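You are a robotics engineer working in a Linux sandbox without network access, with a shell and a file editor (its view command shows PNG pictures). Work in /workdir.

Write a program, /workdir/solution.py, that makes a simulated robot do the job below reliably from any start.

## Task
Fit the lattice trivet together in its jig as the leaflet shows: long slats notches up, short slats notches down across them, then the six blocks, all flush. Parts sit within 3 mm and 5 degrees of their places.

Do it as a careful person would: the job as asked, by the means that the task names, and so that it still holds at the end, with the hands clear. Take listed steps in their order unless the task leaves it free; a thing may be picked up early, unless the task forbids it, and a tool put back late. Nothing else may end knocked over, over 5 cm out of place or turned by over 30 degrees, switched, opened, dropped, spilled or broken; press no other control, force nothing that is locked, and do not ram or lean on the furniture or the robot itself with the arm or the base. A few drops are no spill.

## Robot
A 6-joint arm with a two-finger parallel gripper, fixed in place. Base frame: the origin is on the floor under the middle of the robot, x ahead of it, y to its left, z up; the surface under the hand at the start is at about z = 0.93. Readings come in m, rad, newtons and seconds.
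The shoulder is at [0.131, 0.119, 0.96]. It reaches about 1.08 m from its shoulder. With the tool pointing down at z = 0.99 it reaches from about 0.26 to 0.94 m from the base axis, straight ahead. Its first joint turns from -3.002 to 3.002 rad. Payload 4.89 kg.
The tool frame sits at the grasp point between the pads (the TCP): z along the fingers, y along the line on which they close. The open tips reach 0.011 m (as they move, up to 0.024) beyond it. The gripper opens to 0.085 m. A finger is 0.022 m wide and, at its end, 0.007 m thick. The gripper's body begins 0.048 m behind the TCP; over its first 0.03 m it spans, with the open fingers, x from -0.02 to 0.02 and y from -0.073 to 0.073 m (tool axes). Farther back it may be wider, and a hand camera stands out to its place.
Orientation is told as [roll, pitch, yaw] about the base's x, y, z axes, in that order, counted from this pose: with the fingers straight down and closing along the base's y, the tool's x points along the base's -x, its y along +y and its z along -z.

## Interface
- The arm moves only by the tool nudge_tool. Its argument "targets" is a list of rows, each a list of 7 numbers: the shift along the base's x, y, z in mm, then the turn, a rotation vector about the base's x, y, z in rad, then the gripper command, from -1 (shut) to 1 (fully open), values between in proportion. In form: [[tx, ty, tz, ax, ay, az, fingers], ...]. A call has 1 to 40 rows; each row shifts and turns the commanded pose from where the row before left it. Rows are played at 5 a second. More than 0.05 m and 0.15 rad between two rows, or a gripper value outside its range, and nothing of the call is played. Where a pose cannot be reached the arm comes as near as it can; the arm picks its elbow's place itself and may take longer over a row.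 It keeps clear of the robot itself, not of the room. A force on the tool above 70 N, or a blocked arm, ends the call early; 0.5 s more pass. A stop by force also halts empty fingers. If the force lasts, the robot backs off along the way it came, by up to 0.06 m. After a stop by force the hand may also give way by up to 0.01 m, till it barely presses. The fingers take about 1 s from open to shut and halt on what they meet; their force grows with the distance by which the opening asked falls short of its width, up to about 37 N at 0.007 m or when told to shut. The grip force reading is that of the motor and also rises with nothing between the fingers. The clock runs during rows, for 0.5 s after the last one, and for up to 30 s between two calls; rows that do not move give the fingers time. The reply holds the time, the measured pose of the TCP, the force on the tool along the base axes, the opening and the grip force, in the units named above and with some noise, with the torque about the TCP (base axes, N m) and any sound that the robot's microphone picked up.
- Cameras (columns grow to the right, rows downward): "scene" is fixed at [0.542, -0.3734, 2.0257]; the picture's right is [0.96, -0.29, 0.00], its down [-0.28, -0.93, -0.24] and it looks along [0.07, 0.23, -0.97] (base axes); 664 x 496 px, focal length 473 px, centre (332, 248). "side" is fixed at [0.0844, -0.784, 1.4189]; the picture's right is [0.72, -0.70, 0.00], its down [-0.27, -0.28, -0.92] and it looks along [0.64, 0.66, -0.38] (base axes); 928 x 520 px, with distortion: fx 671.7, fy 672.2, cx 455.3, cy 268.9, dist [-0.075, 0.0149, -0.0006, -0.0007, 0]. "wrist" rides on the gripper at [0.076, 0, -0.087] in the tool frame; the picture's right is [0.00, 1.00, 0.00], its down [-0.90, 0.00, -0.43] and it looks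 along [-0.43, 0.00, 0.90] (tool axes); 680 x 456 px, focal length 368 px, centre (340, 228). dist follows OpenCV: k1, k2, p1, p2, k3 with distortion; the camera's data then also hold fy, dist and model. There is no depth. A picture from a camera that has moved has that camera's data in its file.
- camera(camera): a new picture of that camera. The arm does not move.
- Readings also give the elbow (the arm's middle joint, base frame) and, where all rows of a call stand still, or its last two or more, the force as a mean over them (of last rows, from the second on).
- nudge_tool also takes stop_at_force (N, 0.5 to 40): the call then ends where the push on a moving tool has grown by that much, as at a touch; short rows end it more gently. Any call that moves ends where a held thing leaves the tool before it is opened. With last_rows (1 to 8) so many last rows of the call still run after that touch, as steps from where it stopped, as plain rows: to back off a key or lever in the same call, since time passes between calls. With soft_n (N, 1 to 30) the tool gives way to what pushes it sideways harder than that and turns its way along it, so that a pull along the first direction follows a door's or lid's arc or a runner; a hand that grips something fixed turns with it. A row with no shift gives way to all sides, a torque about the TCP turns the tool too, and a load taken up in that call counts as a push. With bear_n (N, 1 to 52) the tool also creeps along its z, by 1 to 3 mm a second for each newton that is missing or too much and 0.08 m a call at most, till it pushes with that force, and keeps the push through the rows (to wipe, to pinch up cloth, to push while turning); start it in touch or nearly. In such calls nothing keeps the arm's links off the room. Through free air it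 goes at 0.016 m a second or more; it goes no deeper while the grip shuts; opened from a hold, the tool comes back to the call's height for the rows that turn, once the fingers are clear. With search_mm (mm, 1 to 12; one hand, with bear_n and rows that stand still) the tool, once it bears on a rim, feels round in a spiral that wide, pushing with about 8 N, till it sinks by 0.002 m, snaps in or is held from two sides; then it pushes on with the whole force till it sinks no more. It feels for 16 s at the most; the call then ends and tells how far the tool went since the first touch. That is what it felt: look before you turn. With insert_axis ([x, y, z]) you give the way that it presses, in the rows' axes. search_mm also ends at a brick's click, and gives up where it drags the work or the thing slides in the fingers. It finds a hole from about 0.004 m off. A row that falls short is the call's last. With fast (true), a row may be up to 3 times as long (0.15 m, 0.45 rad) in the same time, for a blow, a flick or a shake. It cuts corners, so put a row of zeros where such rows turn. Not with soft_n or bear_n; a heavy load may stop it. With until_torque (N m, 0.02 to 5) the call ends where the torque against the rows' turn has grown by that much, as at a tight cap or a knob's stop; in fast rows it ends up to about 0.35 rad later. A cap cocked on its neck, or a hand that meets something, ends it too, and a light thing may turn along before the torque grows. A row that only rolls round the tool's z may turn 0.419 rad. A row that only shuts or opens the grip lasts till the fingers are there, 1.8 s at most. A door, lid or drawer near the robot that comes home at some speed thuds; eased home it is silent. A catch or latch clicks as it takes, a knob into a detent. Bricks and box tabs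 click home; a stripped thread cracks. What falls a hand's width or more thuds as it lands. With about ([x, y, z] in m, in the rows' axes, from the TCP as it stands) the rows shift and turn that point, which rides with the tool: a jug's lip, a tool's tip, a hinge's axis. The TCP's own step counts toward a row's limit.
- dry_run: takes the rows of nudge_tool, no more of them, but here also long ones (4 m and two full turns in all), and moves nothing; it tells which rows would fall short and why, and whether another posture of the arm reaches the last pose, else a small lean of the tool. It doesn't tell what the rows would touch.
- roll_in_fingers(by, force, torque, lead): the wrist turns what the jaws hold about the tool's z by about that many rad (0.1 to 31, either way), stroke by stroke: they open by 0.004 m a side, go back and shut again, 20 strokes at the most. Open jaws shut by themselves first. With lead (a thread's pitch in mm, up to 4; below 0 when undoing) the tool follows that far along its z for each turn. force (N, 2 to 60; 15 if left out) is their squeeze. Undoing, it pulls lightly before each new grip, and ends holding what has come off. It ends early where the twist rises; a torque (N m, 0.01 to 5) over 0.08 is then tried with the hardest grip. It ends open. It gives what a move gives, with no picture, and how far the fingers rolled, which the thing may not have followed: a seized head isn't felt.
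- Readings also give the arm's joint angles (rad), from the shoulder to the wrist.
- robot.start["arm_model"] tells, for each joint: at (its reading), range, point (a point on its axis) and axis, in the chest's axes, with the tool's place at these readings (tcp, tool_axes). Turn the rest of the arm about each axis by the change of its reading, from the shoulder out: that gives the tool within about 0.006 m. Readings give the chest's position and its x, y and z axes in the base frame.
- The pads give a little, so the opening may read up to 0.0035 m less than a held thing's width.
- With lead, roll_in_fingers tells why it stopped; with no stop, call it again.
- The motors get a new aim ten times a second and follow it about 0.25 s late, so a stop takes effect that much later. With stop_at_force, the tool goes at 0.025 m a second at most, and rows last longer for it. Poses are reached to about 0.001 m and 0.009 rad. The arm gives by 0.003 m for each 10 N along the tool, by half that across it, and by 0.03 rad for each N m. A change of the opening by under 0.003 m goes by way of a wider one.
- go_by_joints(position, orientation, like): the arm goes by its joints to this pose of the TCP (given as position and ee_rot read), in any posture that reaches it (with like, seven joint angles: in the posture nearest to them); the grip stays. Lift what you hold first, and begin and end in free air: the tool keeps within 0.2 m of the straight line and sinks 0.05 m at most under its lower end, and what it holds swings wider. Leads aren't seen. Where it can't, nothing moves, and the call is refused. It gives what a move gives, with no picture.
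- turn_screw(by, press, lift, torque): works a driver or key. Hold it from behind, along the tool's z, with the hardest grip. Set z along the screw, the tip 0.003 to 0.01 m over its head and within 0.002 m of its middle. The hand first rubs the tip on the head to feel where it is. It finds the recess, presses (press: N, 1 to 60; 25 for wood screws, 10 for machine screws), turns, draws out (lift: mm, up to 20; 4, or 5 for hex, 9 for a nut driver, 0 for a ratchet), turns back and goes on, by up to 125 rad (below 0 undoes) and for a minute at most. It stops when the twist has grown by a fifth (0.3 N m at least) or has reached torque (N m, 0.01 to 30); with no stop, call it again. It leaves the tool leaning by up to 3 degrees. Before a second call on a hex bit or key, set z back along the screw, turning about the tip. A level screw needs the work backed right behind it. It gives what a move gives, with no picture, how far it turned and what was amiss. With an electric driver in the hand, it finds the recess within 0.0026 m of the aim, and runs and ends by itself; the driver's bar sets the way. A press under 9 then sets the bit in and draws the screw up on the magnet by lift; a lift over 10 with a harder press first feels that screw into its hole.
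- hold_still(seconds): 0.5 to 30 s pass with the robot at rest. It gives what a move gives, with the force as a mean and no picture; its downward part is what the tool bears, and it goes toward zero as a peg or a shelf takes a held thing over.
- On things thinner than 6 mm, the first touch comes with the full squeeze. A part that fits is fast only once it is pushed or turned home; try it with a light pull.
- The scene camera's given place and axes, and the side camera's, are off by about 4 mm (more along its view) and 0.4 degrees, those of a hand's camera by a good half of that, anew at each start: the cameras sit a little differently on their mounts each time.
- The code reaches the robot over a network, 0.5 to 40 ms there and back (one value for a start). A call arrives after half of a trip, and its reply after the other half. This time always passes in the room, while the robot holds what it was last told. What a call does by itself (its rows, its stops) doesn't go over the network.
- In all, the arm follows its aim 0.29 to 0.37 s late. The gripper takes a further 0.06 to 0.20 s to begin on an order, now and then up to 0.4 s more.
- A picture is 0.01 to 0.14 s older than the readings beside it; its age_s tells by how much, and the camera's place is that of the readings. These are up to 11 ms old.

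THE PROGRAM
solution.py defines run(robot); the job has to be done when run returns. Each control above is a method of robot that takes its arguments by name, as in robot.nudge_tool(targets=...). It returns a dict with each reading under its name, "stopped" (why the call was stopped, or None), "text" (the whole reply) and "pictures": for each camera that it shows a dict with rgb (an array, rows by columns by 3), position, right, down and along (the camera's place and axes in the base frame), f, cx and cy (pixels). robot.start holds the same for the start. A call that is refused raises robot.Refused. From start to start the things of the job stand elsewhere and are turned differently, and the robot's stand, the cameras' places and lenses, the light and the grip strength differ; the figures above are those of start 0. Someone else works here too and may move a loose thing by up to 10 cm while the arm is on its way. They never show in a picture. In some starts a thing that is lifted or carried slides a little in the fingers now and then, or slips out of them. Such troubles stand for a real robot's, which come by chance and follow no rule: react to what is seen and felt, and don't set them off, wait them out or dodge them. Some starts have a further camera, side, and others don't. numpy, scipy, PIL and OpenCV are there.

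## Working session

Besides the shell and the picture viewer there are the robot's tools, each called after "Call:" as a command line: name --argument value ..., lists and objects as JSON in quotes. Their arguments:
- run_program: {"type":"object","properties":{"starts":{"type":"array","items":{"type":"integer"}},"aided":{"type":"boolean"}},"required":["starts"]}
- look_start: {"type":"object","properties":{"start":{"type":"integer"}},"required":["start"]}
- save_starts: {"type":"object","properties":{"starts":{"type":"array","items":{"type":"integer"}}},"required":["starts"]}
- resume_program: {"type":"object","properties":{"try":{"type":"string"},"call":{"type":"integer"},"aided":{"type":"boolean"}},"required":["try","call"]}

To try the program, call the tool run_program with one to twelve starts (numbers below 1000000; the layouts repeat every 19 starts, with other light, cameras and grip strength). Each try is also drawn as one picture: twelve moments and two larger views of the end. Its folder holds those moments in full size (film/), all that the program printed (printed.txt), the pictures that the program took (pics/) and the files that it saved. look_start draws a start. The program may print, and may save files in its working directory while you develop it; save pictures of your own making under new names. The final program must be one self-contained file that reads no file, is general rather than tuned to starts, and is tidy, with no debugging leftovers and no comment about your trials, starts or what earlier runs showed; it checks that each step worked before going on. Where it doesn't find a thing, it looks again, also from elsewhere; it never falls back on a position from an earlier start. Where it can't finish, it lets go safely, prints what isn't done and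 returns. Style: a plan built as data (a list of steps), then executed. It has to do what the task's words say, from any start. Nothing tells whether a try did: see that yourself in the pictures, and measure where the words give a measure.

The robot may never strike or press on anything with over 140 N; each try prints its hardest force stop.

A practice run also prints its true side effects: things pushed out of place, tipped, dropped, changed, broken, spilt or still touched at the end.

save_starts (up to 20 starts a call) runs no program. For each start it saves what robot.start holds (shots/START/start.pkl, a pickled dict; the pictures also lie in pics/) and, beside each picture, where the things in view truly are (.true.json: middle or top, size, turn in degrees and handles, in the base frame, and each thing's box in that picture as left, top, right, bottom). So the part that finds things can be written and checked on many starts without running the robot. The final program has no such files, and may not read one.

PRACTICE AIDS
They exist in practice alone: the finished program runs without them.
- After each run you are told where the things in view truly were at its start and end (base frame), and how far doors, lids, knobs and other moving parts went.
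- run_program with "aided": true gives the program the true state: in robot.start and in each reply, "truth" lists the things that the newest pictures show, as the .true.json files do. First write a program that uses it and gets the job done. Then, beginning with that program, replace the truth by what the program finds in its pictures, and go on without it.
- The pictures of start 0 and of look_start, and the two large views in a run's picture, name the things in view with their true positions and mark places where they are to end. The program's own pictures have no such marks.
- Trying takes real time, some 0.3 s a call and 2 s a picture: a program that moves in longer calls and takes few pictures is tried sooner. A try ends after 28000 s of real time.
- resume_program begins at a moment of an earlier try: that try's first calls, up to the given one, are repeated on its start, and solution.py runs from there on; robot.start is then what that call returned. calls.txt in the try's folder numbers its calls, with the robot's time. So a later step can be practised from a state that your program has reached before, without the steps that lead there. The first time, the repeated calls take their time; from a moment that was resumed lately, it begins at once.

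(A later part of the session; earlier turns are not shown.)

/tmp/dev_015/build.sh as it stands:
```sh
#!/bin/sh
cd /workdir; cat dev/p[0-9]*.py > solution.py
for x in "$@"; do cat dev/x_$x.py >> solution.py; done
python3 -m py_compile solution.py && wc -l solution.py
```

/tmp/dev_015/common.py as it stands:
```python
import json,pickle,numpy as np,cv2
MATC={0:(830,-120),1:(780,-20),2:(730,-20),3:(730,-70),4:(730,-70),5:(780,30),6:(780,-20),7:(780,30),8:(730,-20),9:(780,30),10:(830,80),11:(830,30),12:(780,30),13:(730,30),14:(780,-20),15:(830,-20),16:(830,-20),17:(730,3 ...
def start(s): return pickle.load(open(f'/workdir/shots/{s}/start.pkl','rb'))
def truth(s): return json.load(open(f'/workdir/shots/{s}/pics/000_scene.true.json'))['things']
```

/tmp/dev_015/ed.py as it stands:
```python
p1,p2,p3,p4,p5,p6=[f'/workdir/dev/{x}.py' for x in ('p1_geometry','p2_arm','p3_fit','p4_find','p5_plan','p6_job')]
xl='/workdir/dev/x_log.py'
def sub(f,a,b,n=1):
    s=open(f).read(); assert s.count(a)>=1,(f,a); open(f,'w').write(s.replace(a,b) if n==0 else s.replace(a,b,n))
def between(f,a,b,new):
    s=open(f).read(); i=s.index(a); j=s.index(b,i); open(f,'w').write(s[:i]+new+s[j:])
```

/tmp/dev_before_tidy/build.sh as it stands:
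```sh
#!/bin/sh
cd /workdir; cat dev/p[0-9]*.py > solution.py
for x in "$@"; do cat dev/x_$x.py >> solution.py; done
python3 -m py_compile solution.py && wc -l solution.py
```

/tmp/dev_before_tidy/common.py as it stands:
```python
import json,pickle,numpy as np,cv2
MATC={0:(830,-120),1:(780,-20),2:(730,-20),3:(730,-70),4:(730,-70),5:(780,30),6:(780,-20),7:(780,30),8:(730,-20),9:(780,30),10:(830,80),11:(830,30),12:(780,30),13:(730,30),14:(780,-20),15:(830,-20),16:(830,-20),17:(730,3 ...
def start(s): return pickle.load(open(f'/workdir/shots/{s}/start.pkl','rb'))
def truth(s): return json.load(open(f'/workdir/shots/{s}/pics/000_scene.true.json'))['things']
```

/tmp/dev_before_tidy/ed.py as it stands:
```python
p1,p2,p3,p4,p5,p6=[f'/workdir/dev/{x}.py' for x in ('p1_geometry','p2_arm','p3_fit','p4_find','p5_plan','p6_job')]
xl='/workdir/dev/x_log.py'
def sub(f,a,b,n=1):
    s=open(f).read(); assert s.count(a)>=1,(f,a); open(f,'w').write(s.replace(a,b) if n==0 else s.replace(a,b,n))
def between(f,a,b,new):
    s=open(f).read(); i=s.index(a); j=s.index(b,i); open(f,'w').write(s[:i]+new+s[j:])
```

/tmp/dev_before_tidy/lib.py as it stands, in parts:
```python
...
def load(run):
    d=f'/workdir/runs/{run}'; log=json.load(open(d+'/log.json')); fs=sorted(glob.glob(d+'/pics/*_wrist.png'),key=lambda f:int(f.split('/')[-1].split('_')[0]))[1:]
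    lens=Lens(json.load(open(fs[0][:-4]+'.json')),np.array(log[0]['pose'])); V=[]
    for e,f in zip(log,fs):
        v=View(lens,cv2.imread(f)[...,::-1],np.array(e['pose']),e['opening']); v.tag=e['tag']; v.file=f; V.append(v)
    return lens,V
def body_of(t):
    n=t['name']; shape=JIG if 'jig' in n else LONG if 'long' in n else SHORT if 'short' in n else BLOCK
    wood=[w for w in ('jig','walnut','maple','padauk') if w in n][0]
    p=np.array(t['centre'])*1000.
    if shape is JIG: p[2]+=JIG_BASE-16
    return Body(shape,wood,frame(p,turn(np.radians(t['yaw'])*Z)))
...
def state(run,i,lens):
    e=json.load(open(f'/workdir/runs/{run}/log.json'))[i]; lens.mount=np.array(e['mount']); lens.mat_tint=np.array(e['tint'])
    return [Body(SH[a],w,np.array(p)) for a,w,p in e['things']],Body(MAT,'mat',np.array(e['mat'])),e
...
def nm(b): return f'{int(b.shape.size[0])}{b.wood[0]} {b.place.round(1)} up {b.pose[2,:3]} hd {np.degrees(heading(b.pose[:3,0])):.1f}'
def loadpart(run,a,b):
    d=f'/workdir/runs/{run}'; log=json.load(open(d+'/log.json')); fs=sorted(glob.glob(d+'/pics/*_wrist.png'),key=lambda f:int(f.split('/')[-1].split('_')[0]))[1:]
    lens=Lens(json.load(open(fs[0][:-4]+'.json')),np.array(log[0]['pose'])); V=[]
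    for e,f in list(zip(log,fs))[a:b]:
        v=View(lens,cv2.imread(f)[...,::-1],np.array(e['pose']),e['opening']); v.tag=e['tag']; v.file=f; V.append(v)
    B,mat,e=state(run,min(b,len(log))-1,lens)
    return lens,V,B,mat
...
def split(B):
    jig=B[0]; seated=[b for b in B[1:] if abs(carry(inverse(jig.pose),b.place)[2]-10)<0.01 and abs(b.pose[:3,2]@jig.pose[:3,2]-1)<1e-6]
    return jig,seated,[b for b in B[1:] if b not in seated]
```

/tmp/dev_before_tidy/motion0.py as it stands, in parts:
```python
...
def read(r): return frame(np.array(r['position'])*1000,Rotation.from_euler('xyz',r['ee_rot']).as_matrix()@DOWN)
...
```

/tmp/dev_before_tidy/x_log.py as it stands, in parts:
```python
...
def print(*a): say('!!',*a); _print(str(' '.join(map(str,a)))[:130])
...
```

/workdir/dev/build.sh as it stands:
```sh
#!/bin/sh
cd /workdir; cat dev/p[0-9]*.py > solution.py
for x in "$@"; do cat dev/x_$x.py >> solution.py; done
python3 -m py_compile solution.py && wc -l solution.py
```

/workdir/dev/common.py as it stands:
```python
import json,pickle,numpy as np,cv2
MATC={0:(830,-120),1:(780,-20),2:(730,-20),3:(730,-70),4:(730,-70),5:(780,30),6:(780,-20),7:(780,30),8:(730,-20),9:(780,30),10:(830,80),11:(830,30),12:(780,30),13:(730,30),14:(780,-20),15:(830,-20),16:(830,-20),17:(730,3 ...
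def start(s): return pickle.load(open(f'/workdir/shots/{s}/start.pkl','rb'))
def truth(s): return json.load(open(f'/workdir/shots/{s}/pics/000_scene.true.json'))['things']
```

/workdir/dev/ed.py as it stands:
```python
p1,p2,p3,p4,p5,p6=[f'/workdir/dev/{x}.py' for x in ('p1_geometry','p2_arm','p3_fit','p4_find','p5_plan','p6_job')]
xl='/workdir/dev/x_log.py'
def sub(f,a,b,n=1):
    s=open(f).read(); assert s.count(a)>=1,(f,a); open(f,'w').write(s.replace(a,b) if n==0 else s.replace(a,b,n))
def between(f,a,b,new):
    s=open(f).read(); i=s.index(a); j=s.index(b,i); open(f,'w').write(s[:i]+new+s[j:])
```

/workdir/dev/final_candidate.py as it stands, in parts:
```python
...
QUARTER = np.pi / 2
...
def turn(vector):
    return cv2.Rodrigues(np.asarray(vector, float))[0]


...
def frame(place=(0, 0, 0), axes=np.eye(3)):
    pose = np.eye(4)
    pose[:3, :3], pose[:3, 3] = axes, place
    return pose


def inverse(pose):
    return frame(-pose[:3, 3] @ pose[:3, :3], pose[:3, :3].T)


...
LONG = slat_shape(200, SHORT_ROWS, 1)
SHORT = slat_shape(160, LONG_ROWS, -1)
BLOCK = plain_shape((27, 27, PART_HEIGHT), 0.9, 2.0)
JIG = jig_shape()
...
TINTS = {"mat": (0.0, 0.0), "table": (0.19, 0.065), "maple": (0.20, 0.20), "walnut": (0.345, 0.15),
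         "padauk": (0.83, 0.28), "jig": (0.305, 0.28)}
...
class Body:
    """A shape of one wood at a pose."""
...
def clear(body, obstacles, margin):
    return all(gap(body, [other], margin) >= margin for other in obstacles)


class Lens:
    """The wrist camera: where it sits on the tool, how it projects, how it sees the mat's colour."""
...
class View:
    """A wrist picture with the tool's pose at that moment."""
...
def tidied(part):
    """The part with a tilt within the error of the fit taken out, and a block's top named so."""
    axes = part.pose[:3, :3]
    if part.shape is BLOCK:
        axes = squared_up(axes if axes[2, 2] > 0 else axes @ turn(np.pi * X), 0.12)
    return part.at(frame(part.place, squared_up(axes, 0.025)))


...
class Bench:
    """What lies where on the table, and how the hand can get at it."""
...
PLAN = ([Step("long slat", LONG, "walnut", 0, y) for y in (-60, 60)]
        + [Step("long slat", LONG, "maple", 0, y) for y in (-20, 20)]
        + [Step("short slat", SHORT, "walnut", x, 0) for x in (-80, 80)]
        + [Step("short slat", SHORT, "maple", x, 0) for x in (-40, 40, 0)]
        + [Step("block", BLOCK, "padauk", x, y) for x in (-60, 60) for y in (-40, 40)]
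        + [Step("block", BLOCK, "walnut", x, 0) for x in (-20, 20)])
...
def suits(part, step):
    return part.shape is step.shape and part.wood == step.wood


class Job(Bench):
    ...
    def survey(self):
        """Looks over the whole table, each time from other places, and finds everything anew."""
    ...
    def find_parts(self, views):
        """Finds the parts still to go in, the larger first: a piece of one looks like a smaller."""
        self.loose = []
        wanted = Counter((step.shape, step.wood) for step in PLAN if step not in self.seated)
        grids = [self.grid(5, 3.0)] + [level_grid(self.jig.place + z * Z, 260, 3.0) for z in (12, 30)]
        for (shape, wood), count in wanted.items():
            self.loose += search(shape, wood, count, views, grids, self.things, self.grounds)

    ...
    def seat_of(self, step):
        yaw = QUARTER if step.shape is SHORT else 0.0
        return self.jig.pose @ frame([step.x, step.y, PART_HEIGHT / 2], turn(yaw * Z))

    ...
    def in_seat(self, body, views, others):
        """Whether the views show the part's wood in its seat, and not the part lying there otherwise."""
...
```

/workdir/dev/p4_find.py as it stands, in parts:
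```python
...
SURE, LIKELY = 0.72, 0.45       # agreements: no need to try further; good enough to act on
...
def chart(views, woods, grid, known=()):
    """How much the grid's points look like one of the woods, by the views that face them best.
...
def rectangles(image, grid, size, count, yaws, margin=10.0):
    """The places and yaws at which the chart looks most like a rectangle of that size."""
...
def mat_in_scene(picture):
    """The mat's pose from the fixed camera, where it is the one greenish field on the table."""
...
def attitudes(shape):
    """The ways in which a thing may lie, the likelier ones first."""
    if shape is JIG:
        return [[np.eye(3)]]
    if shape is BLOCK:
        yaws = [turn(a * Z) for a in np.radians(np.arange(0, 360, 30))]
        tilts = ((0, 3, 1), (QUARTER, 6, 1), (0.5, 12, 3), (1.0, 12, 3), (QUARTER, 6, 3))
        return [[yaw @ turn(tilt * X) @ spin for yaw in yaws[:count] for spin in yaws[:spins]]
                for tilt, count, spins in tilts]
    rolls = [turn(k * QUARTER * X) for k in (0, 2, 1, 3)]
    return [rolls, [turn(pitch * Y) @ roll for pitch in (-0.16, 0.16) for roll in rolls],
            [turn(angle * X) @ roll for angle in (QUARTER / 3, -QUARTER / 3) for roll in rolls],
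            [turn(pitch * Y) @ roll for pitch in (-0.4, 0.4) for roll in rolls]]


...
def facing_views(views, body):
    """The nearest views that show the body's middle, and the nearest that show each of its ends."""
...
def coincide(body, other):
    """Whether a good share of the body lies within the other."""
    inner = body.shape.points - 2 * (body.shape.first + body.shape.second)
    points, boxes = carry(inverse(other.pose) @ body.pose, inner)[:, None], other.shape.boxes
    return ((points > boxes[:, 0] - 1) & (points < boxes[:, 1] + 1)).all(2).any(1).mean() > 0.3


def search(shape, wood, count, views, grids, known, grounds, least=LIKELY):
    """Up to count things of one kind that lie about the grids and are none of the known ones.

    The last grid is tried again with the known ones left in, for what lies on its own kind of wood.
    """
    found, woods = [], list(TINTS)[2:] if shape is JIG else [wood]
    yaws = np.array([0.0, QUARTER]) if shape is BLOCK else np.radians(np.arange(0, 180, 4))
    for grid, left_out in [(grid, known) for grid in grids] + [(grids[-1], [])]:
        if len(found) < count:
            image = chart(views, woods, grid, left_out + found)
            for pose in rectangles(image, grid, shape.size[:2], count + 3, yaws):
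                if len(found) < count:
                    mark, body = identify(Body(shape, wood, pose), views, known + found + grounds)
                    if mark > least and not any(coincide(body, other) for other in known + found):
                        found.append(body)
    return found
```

View /workdir/view/a.png

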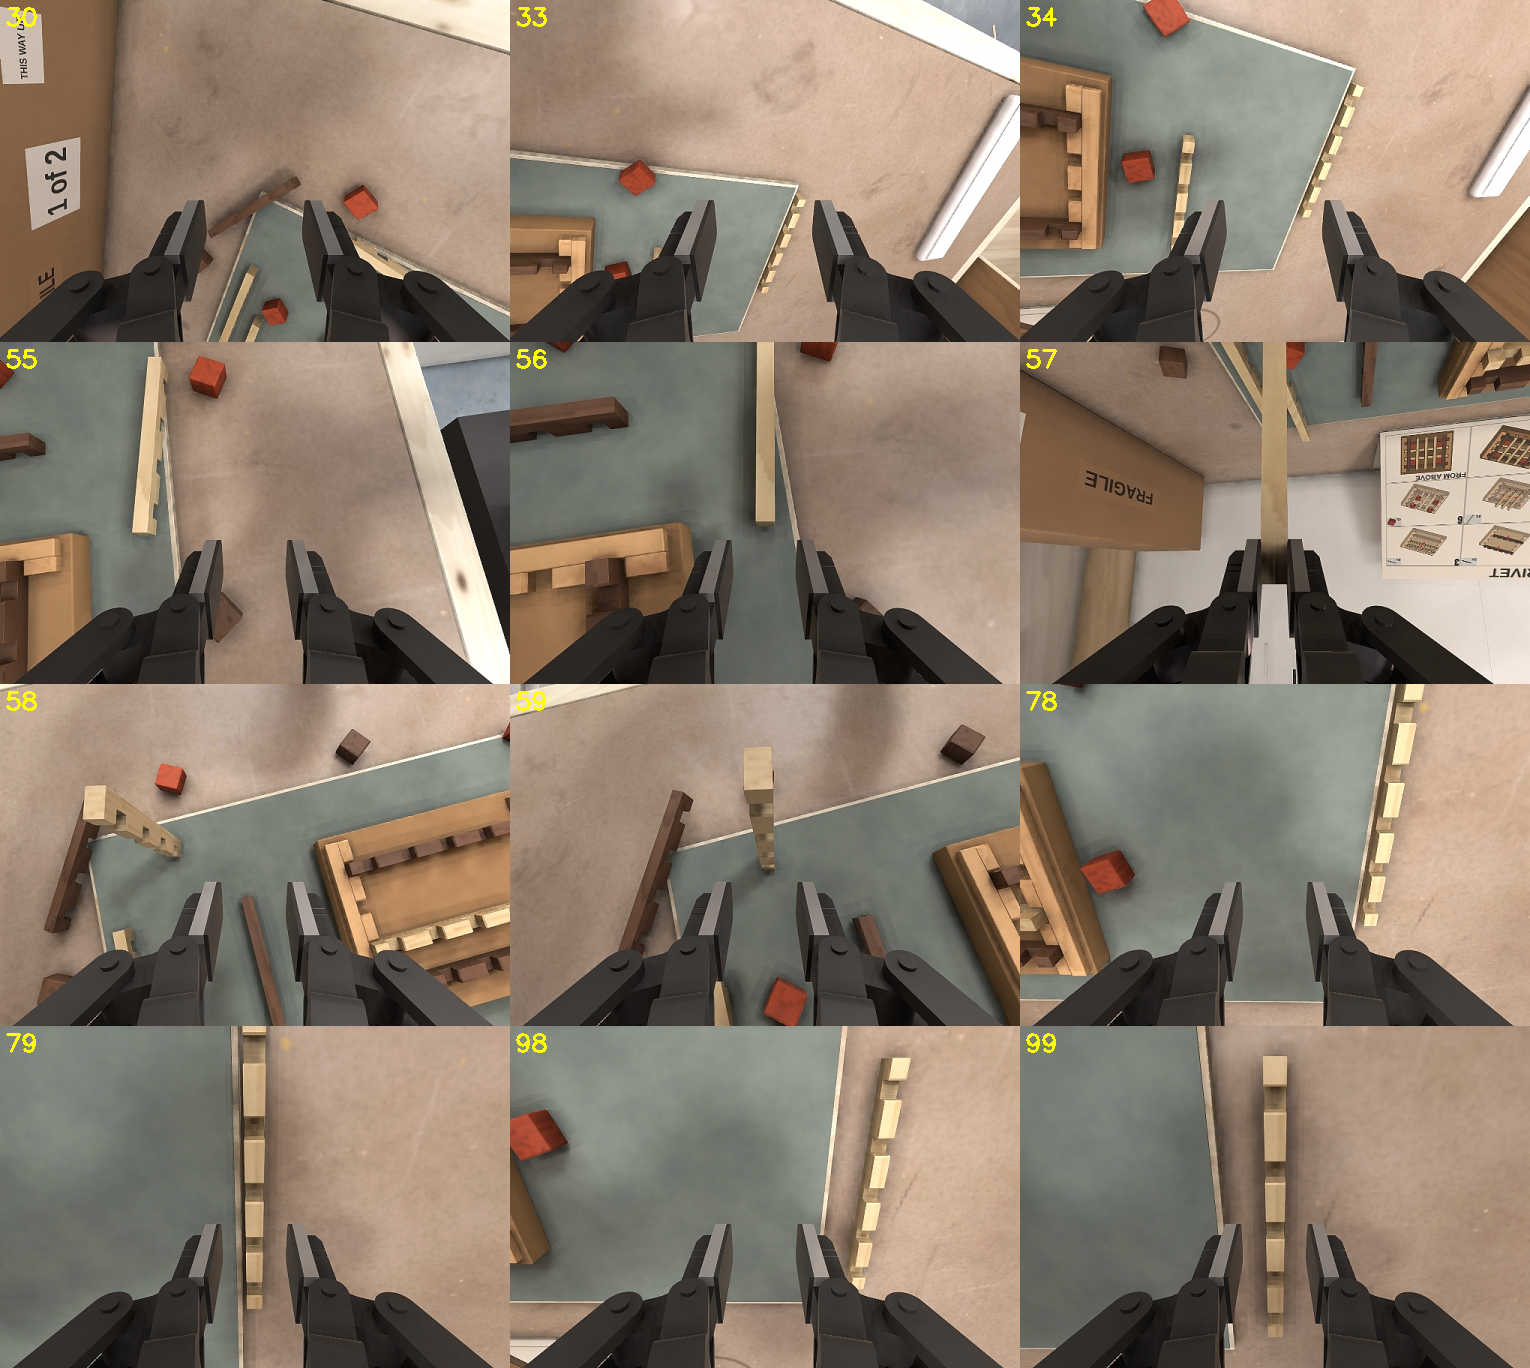

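```bash
cd /workdir && cat > dev/replay.py <<'E'
# replays surveys of a run made without the log build
exec(open('/workdir/dev/lib.py').read())
class FakeArm: pass
class Replay(Job):
    def __init__(s,run):
        Bench.__init__(s,FakeArm()); d=f'/workdir/runs/{run}'
        s.fs=sorted(glob.glob(d+'/pics/*_wrist.png'),key=lambda f:int(f.split('/')[-1].split('_')[0]))
        j=json.load(open(s.fs[0][:-4]+'.json')); cam=s.cam(j)
        mount=frame([76,0,-87],np.array([[0,1,0],[-0.903,0,-0.4295],[-0.4295,0,0.903]]).T)
        s.lens=Lens(j,cam@inverse(mount)); s.fs=s.fs[1:]
        p=json.load(open(d+'/pics/000_scene.json')); p['rgb']=cv2.imread(d+'/pics/000_scene.png')[...,::-1]
        s.mat=mat_in_scene(p); s.take=None; s.begun=set(); s.calibrated=False; s.surveys=0; s.i=0; s.opening=85
    @staticmethod
    def cam(j): return frame(1000*np.array(j['position']),Rotation.from_matrix(np.array([j['right'],j['down'],j['along']]).T).as_matrix())
    def view(s,i,opening):
        f=s.fs[i]; return View(s.lens,cv2.imread(f)[...,::-1],s.cam(json.load(open(f[:-4]+'.json')))@inverse(s.lens.given),opening)
    def look_at(s,*a):
        s.i+=1; return s.view(s.i-1,s.opening)
    def again(s,i,n,opening=45):
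        s.i,s.opening=i,opening; s.seated={st:Body(st.shape,st.wood,s.seat_of(st)) for st in PLAN[:n]}; s.survey()
E
cat > dev/t_r.py <<'E'
exec(open('/workdir/dev/replay.py').read())
_id=identify
def identify(body,views,others):
    m,b=_id(body,views,others)
    if body.wood=='maple': print('   ',nm(body),'->',round(m,2),nm(b),flush=True)
    return m,b
r=Replay('019_start12367'); r.survey(); print('first',len(r.loose))
for i,n in ((30,2),(60,3)):
    r.again(i,n); print(i,len(r.loose),len(r.seated))
for i in ((55,56),):
    V=[r.view(k,30) for k in i]
    for sh,x in ((LONG,0),(LONG,20),(LONG,-20),(SHORT,0)):
        identify(Body(sh,'maple',frame([570,-160,951],turn(np.radians(81)*Z))@frame([x,0,0])),V,r.grounds+[r.jig])
E
timeout 560 python3 dev/t_r.py
```

```text
    200m [675.2 408.6 944.9] up [0. 0. 1.] hd 0.0 -> 0.74 200m [676.1 409.6 938.9] up [-0.   -0.01  1.  ] hd 0.5
    200m [ 834.2 -272.4  944.9] up [0. 0. 1.] hd 4.0 -> 0.31 200m [ 810.5 -271.2  949.9] up [-0.    0.01 -1.  ] hd 2.2
    200m [783.2 228.6 944.9] up [0. 0. 1.] hd 4.0 -> 0.77 200m [779.1 229.7 949.7] up [-0.  0.  1.] hd 2.8
    160m [ 834.2 -272.4  944.9] up [0. 0. 1.] hd 4.0 -> 0.76 160m [ 830.5 -270.4  949.9] up [-0.   -0.01  1.  ] hd 2.1
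    160m [ 570.2 -158.4  944.9] up [0. 0. 1.] hd 80.0 -> 0.7 160m [ 568.4 -159.2  950.3] up [0. 0. 1.] hd 81.3
    160m [ 753.2 -314.4  944.9] up [0. 0. 1.] hd 0.0 -> 0.66 160m [ 748.4 -309.3  950.2] up [-0.   -0.01  1.  ] hd -0.1
first 15
    200m [ 567.4 -173.3  945. ] up [0. 0. 1.] hd 80.0 -> 0.43 200m [ 565.8 -179.1  949.9] up [ 0.    0.01 -1.  ] hd 81.4
    200m [780.4 231.7 945. ] up [0. 0. 1.] hd 4.0 -> 0.75 200m [777.7 229.2 949.9] up [0.   0.03 1.  ] hd 2.8
    200m [675.4 405.7 945. ] up [0. 0. 1.] hd 0.0 -> 0.7 200m [676.3 409.4 938.9] up [-0. -0.  1.] hd 0.5
    160m [ 570.4 -158.3  945. ] up [0. 0. 1.] hd 80.0 -> 0.77 160m [ 568.8 -159.3  950. ] up [ 0.   -0.01  1.  ] hd 81.4
    160m [ 834.4 -272.3  945. ] up [0. 0. 1.] hd 0.0 -> 0.83 160m [ 830.7 -270.5  950.2] up [-0.   -0.02  1.  ] hd 2.2
    160m [ 753.4 -311.3  945. ] up [0. 0. 1.] hd 0.0 -> 0.71 160m [ 748.9 -310.2  949.8] up [ 0.   -0.08  1.  ] hd -0.0
30 13 2
    200m [675.4 408.7 945. ] up [0. 0. 1.] hd 0.0 -> 0.75 200m [676.4 409.8 938.5] up [ 0. -0.  1.] hd 0.5
    160m [ 834.4 -272.3  945. ] up [0. 0. 1.] hd 4.0 -> 0.73 160m [ 831.  -271.6  949.7] up [-0.   -0.12  0.99] hd 2.2
    160m [ 750.4 -314.3  945. ] up [0. 0. 1.] hd 0.0 -> 0.64 160m [ 748.6 -309.3  950.5] up [-0.   -0.01  1.  ] hd -0.1
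    160m [ 744.4 -293.3  945. ] up [0. 0. 1.] hd 24.0 -> 0.3 160m [ 747.5 -314.   943.1] up [-0.25  0.28 -0.92] hd -4.5
    160m [ 834.4 -293.3  945. ] up [0. 0. 1.] hd 24.0 -> 0.75 160m [ 830.7 -270.3  950.2] up [-0.   -0.01  1.  ] hd 2.2
    160m [ 636.4 -242.3  945. ] up [0. 0. 1.] hd 176.0 -> 0.09 160m [ 631.4 -236.9  943.4] up [ 0.32  0.01 -0.95] hd -179.7
    160m [1194.4  114.7  945. ] up [0. 0. 1.] hd 56.0 -> 0.41 160m [1203.7  127.1  960.4] up [-0.31  0.95 -0.02] hd 45.1
    160m [963.9 193.7 976. ] up [0. 0. 1.] hd 72.0 -> 0.22 160m [963.9 192.1 968. ] up [-0.38  0.11  0.92] hd 79.3
    160m [951.9 208.7 976. ] up [0. 0. 1.] hd 100.0 -> 0.1 160m [971.4 211.  958.5] up [-0.22 -0.46 -0.86] hd 88.4
    160m [984.9 100.7 976. ] up [0. 0. 1.] hd 88.0 -> 0.2 160m [983.4 102.1 979.2] up [-0.54 -0.84 -0.12] hd 66.9
    160m [966.9 106.7 976. ] up [0. 0. 1.] hd 108.0 -> 0.2 160m [973.4 114.3 972. ] up [-0.04  0.96 -0.28] hd 106.5
    160m [975.9   4.7 976. ] up [0. 0. 1.] hd 84.0 -> 0.18 160m [968.    8.8 981.7] up [-0.11 -0.93  0.36] hd 76.0
    160m [924.9 178.7 976. ] up [0. 0. 1.] hd 40.0 -> 0.29 160m [950.6 185.7 974.5] up [-0.47  0.01 -0.88] hd 36.2
    160m [945.9 184.7 994. ] up [0. 0. 1.] hd 72.0 -> 0.13 160m [944.3 189.9 989.4] up [-0.39  0.08  0.92] hd 73.2
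    160m [933.9 223.7 994. ] up [0. 0. 1.] hd 104.0 -> 0.07 160m [939.  217.1 992.7] up [ 0.49  0.03 -0.87] hd 114.5
    160m [963.9   4.7 994. ] up [0. 0. 1.] hd 84.0 -> 0.18 160m [985.1   3.2 978.9] up [ 0.06 -0.8   0.59] hd 86.9
    160m [954.9  88.7 994. ] up [0. 0. 1.] hd 116.0 -> 0.12 160m [961.5  93.6 989.5] up [ 0.24 -0.08 -0.97] hd 117.3
    160m [972.9 109.7 994. ] up [0. 0. 1.] hd 88.0 -> 0.18 160m [982.3 113.9 989.2] up [ 0.11 -0.99  0.  ] hd 97.8
    160m [981.9 238.7 994. ] up [0. 0. 1.] hd 48.0 -> 0.14 160m [986.3 233.  984. ] up [-0.54 -0.13  0.83] hd 41.6
    160m [744.9  16.7 994. ] up [0. 0. 1.] hd 92.0 -> 0.56 160m [749.   10.3 973.6] up [-0.    0.01 -1.  ] hd 90.1
    160m [744.9 118.7 994. ] up [0. 0. 1.] hd 92.0 -> 0.15 160m [748.6 117.5 974.4] up [ 0.01 -0.01  1.  ] hd 90.3
    160m [945.9 184.7 994. ] up [0. 0. 1.] hd 72.0 -> 0.13 160m [944.3 189.9 989.4] up [-0.39  0.08  0.92] hd 73.2
    160m [933.9 223.7 994. ] up [0. 0. 1.] hd 104.0 -> 0.07 160m [939.  217.1 992.7] up [ 0.49  0.03 -0.87] hd 114.5
    160m [963.9   4.7 994. ] up [0. 0. 1.] hd 84.0 -> 0.18 160m [985.1   3.2 978.9] up [ 0.06 -0.8   0.59] hd 86.9
    160m [735.9 -76.3 994. ] up [0. 0. 1.] hd 76.0 -> 0.14 160m [748.9 -74.3 974.6] up [-0.01 -0.01  1.  ] hd 90.0
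60 11 3
    200m [ 570. -160.  951.] up [0. 0. 1.] hd 81.0 -> 0.76 200m [ 565.9 -179.1  950.2] up [ 0.    0.01 -1.  ] hd 81.4
    200m [ 573.1 -140.2  951. ] up [0. 0. 1.] hd 81.0 -> 0.4 200m [ 571.9 -139.5  950.2] up [ 0.    0.01 -1.  ] hd 81.4
    200m [ 566.9 -179.8  951. ] up [0. 0. 1.] hd 81.0 -> 0.76 200m [ 565.9 -179.1  950.2] up [ 0.    0.01 -1.  ] hd 81.4
    160m [ 570. -160.  951.] up [0. 0. 1.] hd 81.0 -> 0.84 160m [ 568.9 -159.3  950.2] up [ 0.   -0.01  1.  ] hd 81.4
```

```bash
cd /workdir && cp -r dev /tmp/dev_final1 && cat > /tmp/e.py <<'E'
import sys; sys.path.insert(0,'dev')
from ed import *
s=open(p4).read(); i=s.index('def search(')
s=s[:i]+'''def rivalled(mark, body, views, others):
    """Whether a slat of the other length fits better there, sharing one end with the body."""
    rival, shift = {LONG: SHORT, SHORT: LONG}.get(body.shape), (LONG.size - SHORT.size) / 2
    return rival is not None and mark < SURE and any(
        identify(Body(rival, body.wood, body.pose @ frame(way * shift)), views, others)[0] > mark + 0.1
        for way in (-1, 1))


def proposals(shape, wood, count, views, grids, known):
    """Poses at which the colours hint at such a thing, beside the known ones.

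    Those are followed by poses on top of a known one of its own wood, and of a slat standing on end.
    """
    woods = list(TINTS)[2:] if shape is JIG else [wood]
    yaws = np.array([0.0, QUARTER]) if shape is BLOCK else np.radians(np.arange(0, 180, 4))
    rounds = [(grid, known, shape.size[:2]) for grid in grids]
    if shape is not JIG:
        rounds.append((grids[-1], [], shape.size[:2]))
    if shape in (LONG, SHORT):
        rounds.append((grids[0] + (shape.size[0] / 2 - 5) * Z, known, shape.size[1:]))
    for grid, left_out, size in rounds:
        yield from rectangles(chart(views, woods, grid, left_out), grid, size, count + 3, yaws)


def search(shape, wood, count, views, grids, known, grounds, least=LIKELY):
    """Up to count things of one kind that lie about the grids and are none of the known ones.

    Things that fit only just well enough are taken last, if no better ones turn up.
    """
    found, doubtful, known = [], [], list(known)

    def is_new(body):
        return not any(coincide(body, other) for other in known)

    for pose in proposals(shape, wood, count, views, grids, known):
        mark, body = identify(Body(shape, wood, pose), views, known + grounds)
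        if mark > least and is_new(body) and not rivalled(mark, body, views, known + grounds):
            if mark < least + 0.15:
                doubtful.append((mark, body))
                continue
            found.append(body)
            known.append(body)
            if len(found) == count:
                return found
    for _, body in sorted(doubtful, key=lambda pair: -pair[0]):
        if len(found) < count and is_new(body):
            found.append(body)
            known.append(body)
    return found
'''
open(p4,'w').write(s)
sub(p4,'''            [turn(pitch * Y) @ roll for pitch in (-0.4, 0.4) for roll in rolls]]
''','''            [turn(pitch * Y) @ roll for pitch in (-0.4, 0.4) for roll in rolls],
            [yaw @ turn(QUARTER * Y) for yaw in yaws]]
''')
sub(p4,'''    if shape is BLOCK:
        yaws = [turn(a * Z) for a in np.radians(np.arange(0, 360, 30))]
''','''    yaws = [turn(a * Z) for a in np.radians(np.arange(0, 360, 30))]
    if shape is BLOCK:
''')
E
python3 /tmp/e.py; cat > dev/t_r.py <<'E'
exec(open('/workdir/dev/replay.py').read())
_id=identify; LOGM=[]
def identify(body,views,others):
    m,b=_id(body,views,others)
    if body.shape is JIG or (body.wood=='maple' and m>0.4): print('   ',nm(body),'->',round(m,2),nm(b),flush=True)
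    return m,b
t=time.time(); r=Replay('019_start12367'); r.survey(); print('first',len(r.loose),round(time.time()-t))
for i,n in ((int(sys.argv[1]),3),):
    t=time.time(); r.again(i,n); print(i,len(r.loose),len(r.seated),round(time.time()-t),[nm(p) for p in r.loose if p.wood=='maple'])
E
(timeout 560 python3 dev/t_r.py 60 > /tmp/a1.txt 2>&1 & timeout 560 python3 dev/t_r.py 80 > /tmp/a2.txt 2>&1; wait); cat /tmp/a1.txt; sed -n '/first/,$p' /tmp/a2.txt
```

```text
    236j [723.  32. 961.] up [0. 0. 1.] hd 88.0 -> 0.71 236j [726.9  30.8 965.8] up [0.   0.01 1.  ] hd 90.0
    200m [675.2 408.6 944.9] up [0. 0. 1.] hd 0.0 -> 0.74 200m [676.1 409.6 938.9] up [-0.   -0.01  1.  ] hd 0.5
    200m [783.2 228.6 944.9] up [0. 0. 1.] hd 4.0 -> 0.77 200m [779.1 229.7 949.7] up [-0.  0.  1.] hd 2.8
    160m [ 834.2 -272.4  944.9] up [0. 0. 1.] hd 4.0 -> 0.76 160m [ 830.5 -270.4  949.9] up [-0.   -0.01  1.  ] hd 2.1
    160m [ 570.2 -158.4  944.9] up [0. 0. 1.] hd 80.0 -> 0.7 160m [ 568.4 -159.2  950.3] up [0. 0. 1.] hd 81.3
    160m [ 753.2 -314.4  944.9] up [0. 0. 1.] hd 0.0 -> 0.66 160m [ 748.4 -309.3  950.2] up [-0.   -0.01  1.  ] hd -0.1
first 15 71
    200m [675.4 408.7 945. ] up [0. 0. 1.] hd 0.0 -> 0.75 200m [676.4 409.8 938.5] up [ 0. -0.  1.] hd 0.5
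    160m [ 834.4 -272.3  945. ] up [0. 0. 1.] hd 4.0 -> 0.73 160m [ 831.  -271.6  949.7] up [-0.   -0.12  0.99] hd 2.2
    160m [ 750.4 -314.3  945. ] up [0. 0. 1.] hd 0.0 -> 0.64 160m [ 748.6 -309.3  950.5] up [-0.   -0.01  1.  ] hd -0.1
    160m [ 834.4 -293.3  945. ] up [0. 0. 1.] hd 24.0 -> 0.75 160m [ 830.7 -270.3  950.2] up [-0.   -0.01  1.  ] hd 2.2
    160m [1194.4  114.7  945. ] up [0. 0. 1.] hd 56.0 -> 0.41 160m [1203.7  127.1  960.4] up [-0.31  0.95 -0.02] hd 45.1
    160m [744.9  16.7 994. ] up [0. 0. 1.] hd 92.0 -> 0.56 160m [749.   10.3 973.6] up [-0.    0.01 -1.  ] hd 90.1
    160m [ 594.4 -239.3 1020. ] up [0. 0. 1.] hd 80.0 -> 0.83 160m [ 596.7 -239.3 1020.2] up [-1.  0.  0.] hd -112.0
60 12 3 132 ['200m [676.4 409.8 938.5] up [ 0. -0.  1.] hd 0.5', '160m [ 831.  -271.6  949.7] up [-0.   -0.12  0.99] hd 2.2', '160m [ 748.6 -309.3  950.5] up [-0. -0.  1.] hd -0.1', '160m [ 596.7 -239.3 1020.2] up [-1.  0.  0.] hd -112.0']
first 15 71
    200m [765.4 432.7 945. ] up [0. 0. 1.] hd 0.0 -> 0.68 200m [768.6 435.9 938.9] up [0.   0.01 1.  ] hd 0.2
    160m [748.6 435.8 938.9] up [0.   0.01 1.  ] hd 0.2 -> 0.48 160m [748.9 435.7 939. ] up [ 0.    0.87 -0.5 ] hd 0.2
    160m [788.6 435.9 938.9] up [0.   0.01 1.  ] hd 0.2 -> 0.47 160m [788.8 435.6 939.4] up [ 0.    0.87 -0.5 ] hd 0.0
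    160m [ 834.4 -272.3  945. ] up [0. 0. 1.] hd 4.0 -> 0.73 160m [ 830.5 -270.3  950.4] up [-0.   -0.01  1.  ] hd 2.1
    160m [ 753.4 -314.3  945. ] up [0. 0. 1.] hd 0.0 -> 0.65 160m [ 748.7 -309.4  950.2] up [-0.   -0.01  1.  ] hd -0.0
    160m [ 744.4 -290.3  945. ] up [0. 0. 1.] hd 20.0 -> 0.46 160m [ 749.5 -312.5  948.5] up [-0.    0.26 -0.96] hd -0.1
    160m [ 834.4 -293.3  945. ] up [0. 0. 1.] hd 24.0 -> 0.72 160m [ 830.5 -270.3  950.4] up [-0.   -0.01  1.  ] hd 2.1
    160m [747.9  16.7 994. ] up [0. 0. 1.] hd 88.0 -> 0.54 160m [748.9  10.4 973.9] up [-0.    0.01 -1.  ] hd 90.1
    160m [ 597.4 -242.3 1020. ] up [0. 0. 1.] hd 44.0 -> 0.77 160m [ 596.5 -239.4 1020.4] up [-1.  0.  0.] hd -161.8
80 12 3 168 ['200m [768.6 435.9 938.9] up [-0.  0.  1.] hd 0.2', '160m [ 830.5 -270.3  950.4] up [-0. -0.  1.] hd 2.1', '160m [ 748.7 -309.4  950.2] up [-0. -0.  1.] hd -0.0', '160m [ 596.5 -239.4 1020.4] up [-1. -0. -0.] hd 18.2']
```

```bash
cd /workdir && cat > dev/t_r1.py <<'E'
exec(open('/workdir/dev/replay.py').read())
_id=identify; M=[]
def identify(body,views,others):
    m,b=_id(body,views,others); M.append((m,b)); return m,b
for run in sys.argv[1:]:
    s=int(run.split('start')[1])%19; t=time.time(); M.clear(); r=Replay(run); r.survey()
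    T=truth(s); T=[body_of(x) for x in (T.values() if isinstance(T,dict) else T) if any(k in x['name'] for k in ('slat','block'))]
    errs=[min([np.linalg.norm(p.place-b.place) for p in r.loose if suits(p,b)],default=999) for b in T]
    marks=[max(m for m,b in M if b.shape is p.shape and np.linalg.norm(b.place-p.place)<6) for p in r.loose]
    print(run,len(r.loose),'of',len(T),'worst',round(max(errs),1),'jig',round(M[0][0],2),'low marks',np.sort(marks)[:3],'ids',len(M),'t',round(time.time()-t),flush=True)
E
cat > dev/t_r2.py <<'E'
exec(open('/workdir/dev/lib.py').read())
import re
class J(Job):
    def __init__(s): s.loose=[]; s.seated={}
for run in sys.argv[1:]:
    log=json.load(open(f'/workdir/runs/{run}/log.json'))
    ends=[int(l.split()[1]) for l in open(f'/workdir/runs/{run}/dev.txt') if l.startswith('survey')][1:10]
    for i in ends:
        if i>=len(log): continue
        lens,V,_,_=loadpart(run,i-18,i); B,mat,e=state(run,i,lens); jig,seated,loose=split(B)
        j=J(); j.mat,j.jig=mat,jig
        j.seated={st:b for st in PLAN for b in seated if suits(b,st) and np.linalg.norm(j.seat_of(st)[:3,3]-b.place)<1}
        t=time.time(); keep=[j.in_seat(b,facing_views(V,b),[x for x in B if x is not b]) for b in seated]; j.find_parts(V)
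        new=[nm(p) for p in j.loose if not any(suits(p,q) and np.linalg.norm(p.place-q.place)<5 and (p.shape is BLOCK or tidied(p).pose[2,2]*q.pose[2,2]>-0.1) for q in loose)]
        lost=[nm(q) for q in loose if not any(suits(p,q) and np.linalg.norm(p.place-q.place)<5 for p in j.loose)]
        print(run,i,'seated',len(seated),sum(keep),'old',len(loose),'new',len(j.loose),'t',round(time.time()-t),'NEW' if new else '',*new,'LOST' if lost else '',*lost,flush=True)
E
A=$(cd runs; ls -d 017* 018* 019*); (python3 dev/t_r1.py $A; python3 dev/t_r2.py 016_start{9,11,13}) > /tmp/r1.txt 2>&1 &
python3 dev/t_r2.py 016_start{14,18,2} 015_start{0,3,4,8,12,17} > /tmp/r2.txt 2>&1; wait; cat /tmp/r1.txt /tmp/r2.txt
```

```text
Still running in the background as job /tmp/bash_jobs.1000/3ddb8124f97b (pid 7506).
```

```bash
cd /workdir; cat /tmp/r1.txt /tmp/r2.txt | cut -c1-260; cat /tmp/bash_jobs.1000/3ddb8124f97b/rc 2>/dev/null; md5sum solution.py
```

```text
017_start20 15 of 15 worst 2.0 jig 0.64 low marks [0.73 0.74 0.74] ids 17 t 28
017_start21 15 of 15 worst 2.1 jig 0.77 low marks [0.65 0.69 0.71] ids 23 t 58
017_start25 15 of 15 worst 2.2 jig 0.72 low marks [0.63 0.67 0.69] ids 26 t 104
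017_start30 15 of 15 worst 2.6 jig 0.63 low marks [0.65 0.75 0.76] ids 18 t 33
017_start33 15 of 15 worst 3.0 jig 0.68 low marks [0.6  0.63 0.7 ] ids 28 t 85
017_start37 15 of 15 worst 1.8 jig 0.63 low marks [0.58 0.71 0.72] ids 53 t 228
017_start38 15 of 15 worst 2.2 jig 0.76 low marks [0.61 0.63 0.74] ids 21 t 41
018_start1903 15 of 15 worst 1.9 jig 0.65 low marks [0.73 0.75 0.76] ids 16 t 19
018_start2855 15 of 15 worst 1.5 jig 0.71 low marks [0.62 0.73 0.73] ids 18 t 38
018_start3807 15 of 15 worst 2.2 jig 0.71 low marks [0.61 0.66 0.67] ids 32 t 127
018_start4759 15 of 15 worst 2.6 jig 0.62 low marks [0.57 0.65 0.65] ids 56 t 221
018_start5712 15 of 15 worst 2.8 jig 0.71 low marks [0.61 0.64 0.71] ids 22 t 58
016_start14 38 seated 0 0 old 15 new 15 t 66  
016_start14 82 seated 3 3 old 12 new 12 t 92  
016_start14 115 seated 4 4 old 11 new 11 t 138  
016_start14 150 seated 6 6 old 9 new 9 t 31  
016_start14 178 seated 7 7 old 8 new 8 t 22  
016_start14 200 seated 7 7 old 8 new 8 t 189  
016_start14 230 seated 8 8 old 7 new 7 t 10  
016_start14 268 seated 10 10 old 5 new 5 t 2  
016_start14 295 seated 11 11 old 4 new 4 t 8  
016_start18 38 seated 0 0 old 15 new 15 t 52  
016_start18 76 seated 1 1 old 14 new 14 t 22  
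016_start18 133 seated 5 5 old 10 new 10 t 27  
016_start18 166 seated 6 6 old 9 new 9 t 46  
016_start18 204 seated 8 8 old 7 new 7 t 13  
016_start18 230 seated 8 8 old 6 new 6 t 92  
016_start18 250 seated 8 8 old 7 new 7 t 123  
016_start18 297 seated 13 13 old 2 new 2 t 34  
740aaf27deb49fa600e3f0affb1f3ffe  solution.py
```

```bash
cd /workdir; tail -n +13 /tmp/r1.txt | cut -c1-260; tail -n +18 /tmp/r2.txt | cut -c1-260; cat /tmp/bash_jobs.1000/3ddb8124f97b/rc 2>/dev/null
```

```text
018_start6663 15 of 15 worst 2.4 jig 0.63 low marks [0.53 0.67 0.72] ids 47 t 161
018_start7616 15 of 15 worst 2.8 jig 0.59 low marks [0.63 0.66 0.68] ids 22 t 71
019_start10460 15 of 15 worst 1.8 jig 0.74 low marks [0.62 0.65 0.71] ids 20 t 63
019_start11415 15 of 15 worst 1.6 jig 0.63 low marks [0.65 0.65 0.71] ids 22 t 71
019_start12367 15 of 15 worst 2.1 jig 0.71 low marks [0.66 0.7  0.74] ids 21 t 59
019_start13301 15 of 15 worst 2.3 jig 0.66 low marks [0.69 0.69 0.71] ids 25 t 91
019_start8554 15 of 15 worst 2.2 jig 0.63 low marks [0.61 0.68 0.69] ids 26 t 95
019_start9508 15 of 15 worst 1.9 jig 0.69 low marks [0.69 0.7  0.75] ids 20 t 48
016_start9 43 seated 1 1 old 14 new 14 t 102  
016_start9 65 seated 2 1 old 13 new 13 t 105  
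016_start9 97 seated 4 3 old 11 new 11 t 81  
016_start9 127 seated 4 3 old 11 new 11 t 84  
016_start9 157 seated 4 3 old 11 new 11 t 71  
016_start9 187 seated 4 3 old 11 new 11 t 60  
016_start9 217 seated 4 3 old 11 new 11 t 70  
016_start9 247 seated 4 3 old 11 new 11 t 41  
016_start9 277 seated 4 3 old 11 new 11 t 36  
016_start11 43 seated 1 1 old 14 new 14 t 29  
016_start11 76 seated 2 2 old 13 new 13 t 55  
016_start11 165 seated 13 13 old 2 new 2 t 26  
016_start11 198 seated 14 14 old 1 new 1 t 26  
016_start13 38 seated 0 0 old 15 new 15 t 136  
016_start13 71 seated 1 1 old 14 new 14 t 138  
016_start13 101 seated 2 2 old 13 new 13 t 232  
016_start13 136 seated 4 4 old 11 new 11 t 133  
016_start13 172 seated 5 5 old 10 new 10 t 182  
016_start13 209 seated 8 8 old 7 new 7 t 4  
016_start13 231 seated 8 8 old 7 new 7 t 18  
016_start13 267 seated 10 10 old 5 new 5 t 13 NEW 27p [745.   56.4 994.8] up [0.   0.02 1.  ] hd -8.5 LOST 27p [1176.1 -158.9  950. ] up [0.71 0.43 0.56] hd 46.6
016_start13 294 seated 11 11 old 4 new 4 t 13  
016_start2 38 seated 0 0 old 15 new 15 t 165  
016_start2 65 seated 1 1 old 14 new 14 t 47  
016_start2 95 seated 2 2 old 13 new 13 t 183  
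016_start2 122 seated 3 3 old 12 new 12 t 23  
016_start2 160 seated 6 6 old 9 new 9 t 47  
016_start2 182 seated 6 6 old 9 new 9 t 188 NEW 160m [ 740.3 -154.1  974.1] up [ 0.3  -0.    0.95] hd 138.7 LOST 160m [1245.1 -305.5  949.6] up [ 0.12 -0.24  0.96] hd 143.3
016_start2 221 seated 8 8 old 7 new 7 t 7  
016_start2 239 seated 8 8 old 7 new 7 t 92  
016_start2 269 seated 10 10 old 5 new 5 t 5  
015_start0 38 seated 0 0 old 15 new 15 t 44  
015_start0 65 seated 1 1 old 14 new 14 t 42  
015_start0 93 seated 2 2 old 13 new 13 t 24  
015_start0 113 seated 2 2 old 13 new 13 t 55  
015_start0 145 seated 4 4 old 11 new 11 t 86  
015_start0 178 seated 5 5 old 10 new 10 t 53  
015_start0 202 seated 5 5 old 10 new 10 t 7  
015_start0 242 seated 8 8 old 7 new 7 t 71  
015_start0 269 seated 9 9 old 6 new 6 t 3  
015_start3 38 seated 0 0 old 15 new 15 t 41  
015_start3 60 seated 0 0 old 15 new 15 t 91  
015_start3 90 seated 1 1 old 13 new 14 t 54 NEW 200w [ 630.2 -101.2  977.8] up [-0.06 -1.    0.04] hd 167.5 160w [ 798.8 -163.4  951.6] up [0.   0.01 1.  ] hd 168.7 LOST 200w [ 779.  -159.4  951.7] up [-0.  0. -1.] hd 168.7
015_start3 115 seated 1 1 old 14 new 14 t 75  
015_start3 143 seated 2 2 old 13 new 13 t 55  
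015_start3 178 seated 4 4 old 11 new 11 t 76  
015_start3 205 seated 5 5 old 10 new 10 t 83  
015_start3 242 seated 8 8 old 7 new 7 t 4  
015_start3 267 seated 8 8 old 7 new 7 t 4  
015_start4 38 seated 0 0 old 15 new 15 t 150  
015_start4 68 seated 1 1 old 14 new 14 t 34  
015_start4 93 seated 1 1 old 14 new 14 t 121  
015_start4 118 seated 2 2 old 13 new 13 t 149  
015_start4 154 seated 4 4 old 11 new 11 t 175  
015_start4 181 seated 5 5 old 10 new 10 t 139  
015_start4 218 seated 8 8 old 7 new 7 t 3  
015_start4 251 seated 9 9 old 6 new 6 t 10  
015_start4 278 seated 10 10 old 5 new 5 t 2  
015_start8 38 seated 0 0 old 15 new 15 t 70  
015_start8 68 seated 1 1 old 14 new 14 t 91  
015_start8 91 seated 1 1 old 14 new 14 t 65  
015_start8 118 seated 2 2 old 13 new 13 t 60  
015_start8 140 seated 2 2 old 13 new 13 t 98  
015_start8 176 seated 4 4 old 11 new 11 t 340  
015_start8 203 seated 5 5 old 10 new 10 t 69  
015_start8 234 seated 5 5 old 10 new 10 t 133  
015_start8 269 seated 8 8 old 7 new 7 t 86  
015_start12 38 seated 0 0 old 15 new 15 t 125  
015_start12 69 seated 1 1 old 14 new 14 t 182  
015_start12 99 seated 2 2 old 13 new 13 t 68  
015_start12 132 seated 4 4 old 11 new 11 t 62  
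015_start12 159 seated 5 5 old 10 new 10 t 35  
015_start12 196 seated 8 8 old 7 new 7 t 29  
015_start12 232 seated 9 9 old 6 new 6 t 33  
015_start12 262 seated 10 10 old 5 new 5 t 3  
015_start12 294 seated 12 12 old 3 new 3 t 3  
015_start17 38 seated 0 0 old 15 new 15 t 90  
015_start17 68 seated 1 1 old 14 new 14 t 112  
```

```bash
cd /workdir; tail -n 7 /tmp/r2.txt | cut -c1-220; dev/build.sh; awk 'length>105' solution.py; cp solution.py dev/final_candidate2.py; md5sum solution.py; python3 -c "print([n%19 for n in (14250,15202,16156,17111,18064,19018,20917)])"
```

```text
015_start17 98 seated 2 2 old 13 new 13 t 106  
015_start17 137 seated 4 4 old 11 new 11 t 76  
015_start17 164 seated 5 5 old 10 new 10 t 56  
015_start17 210 seated 8 8 old 7 new 7 t 37  
015_start17 230 seated 8 8 old 7 new 7 t 127  
015_start17 257 seated 9 9 old 6 new 6 t 3  
015_start17 284 seated 10 10 old 5 new 5 t 3  
1433 solution.py
517cb76a6a836b44e9f35d5c3eb74180  solution.py
[0, 2, 6, 11, 14, 18, 17]
```

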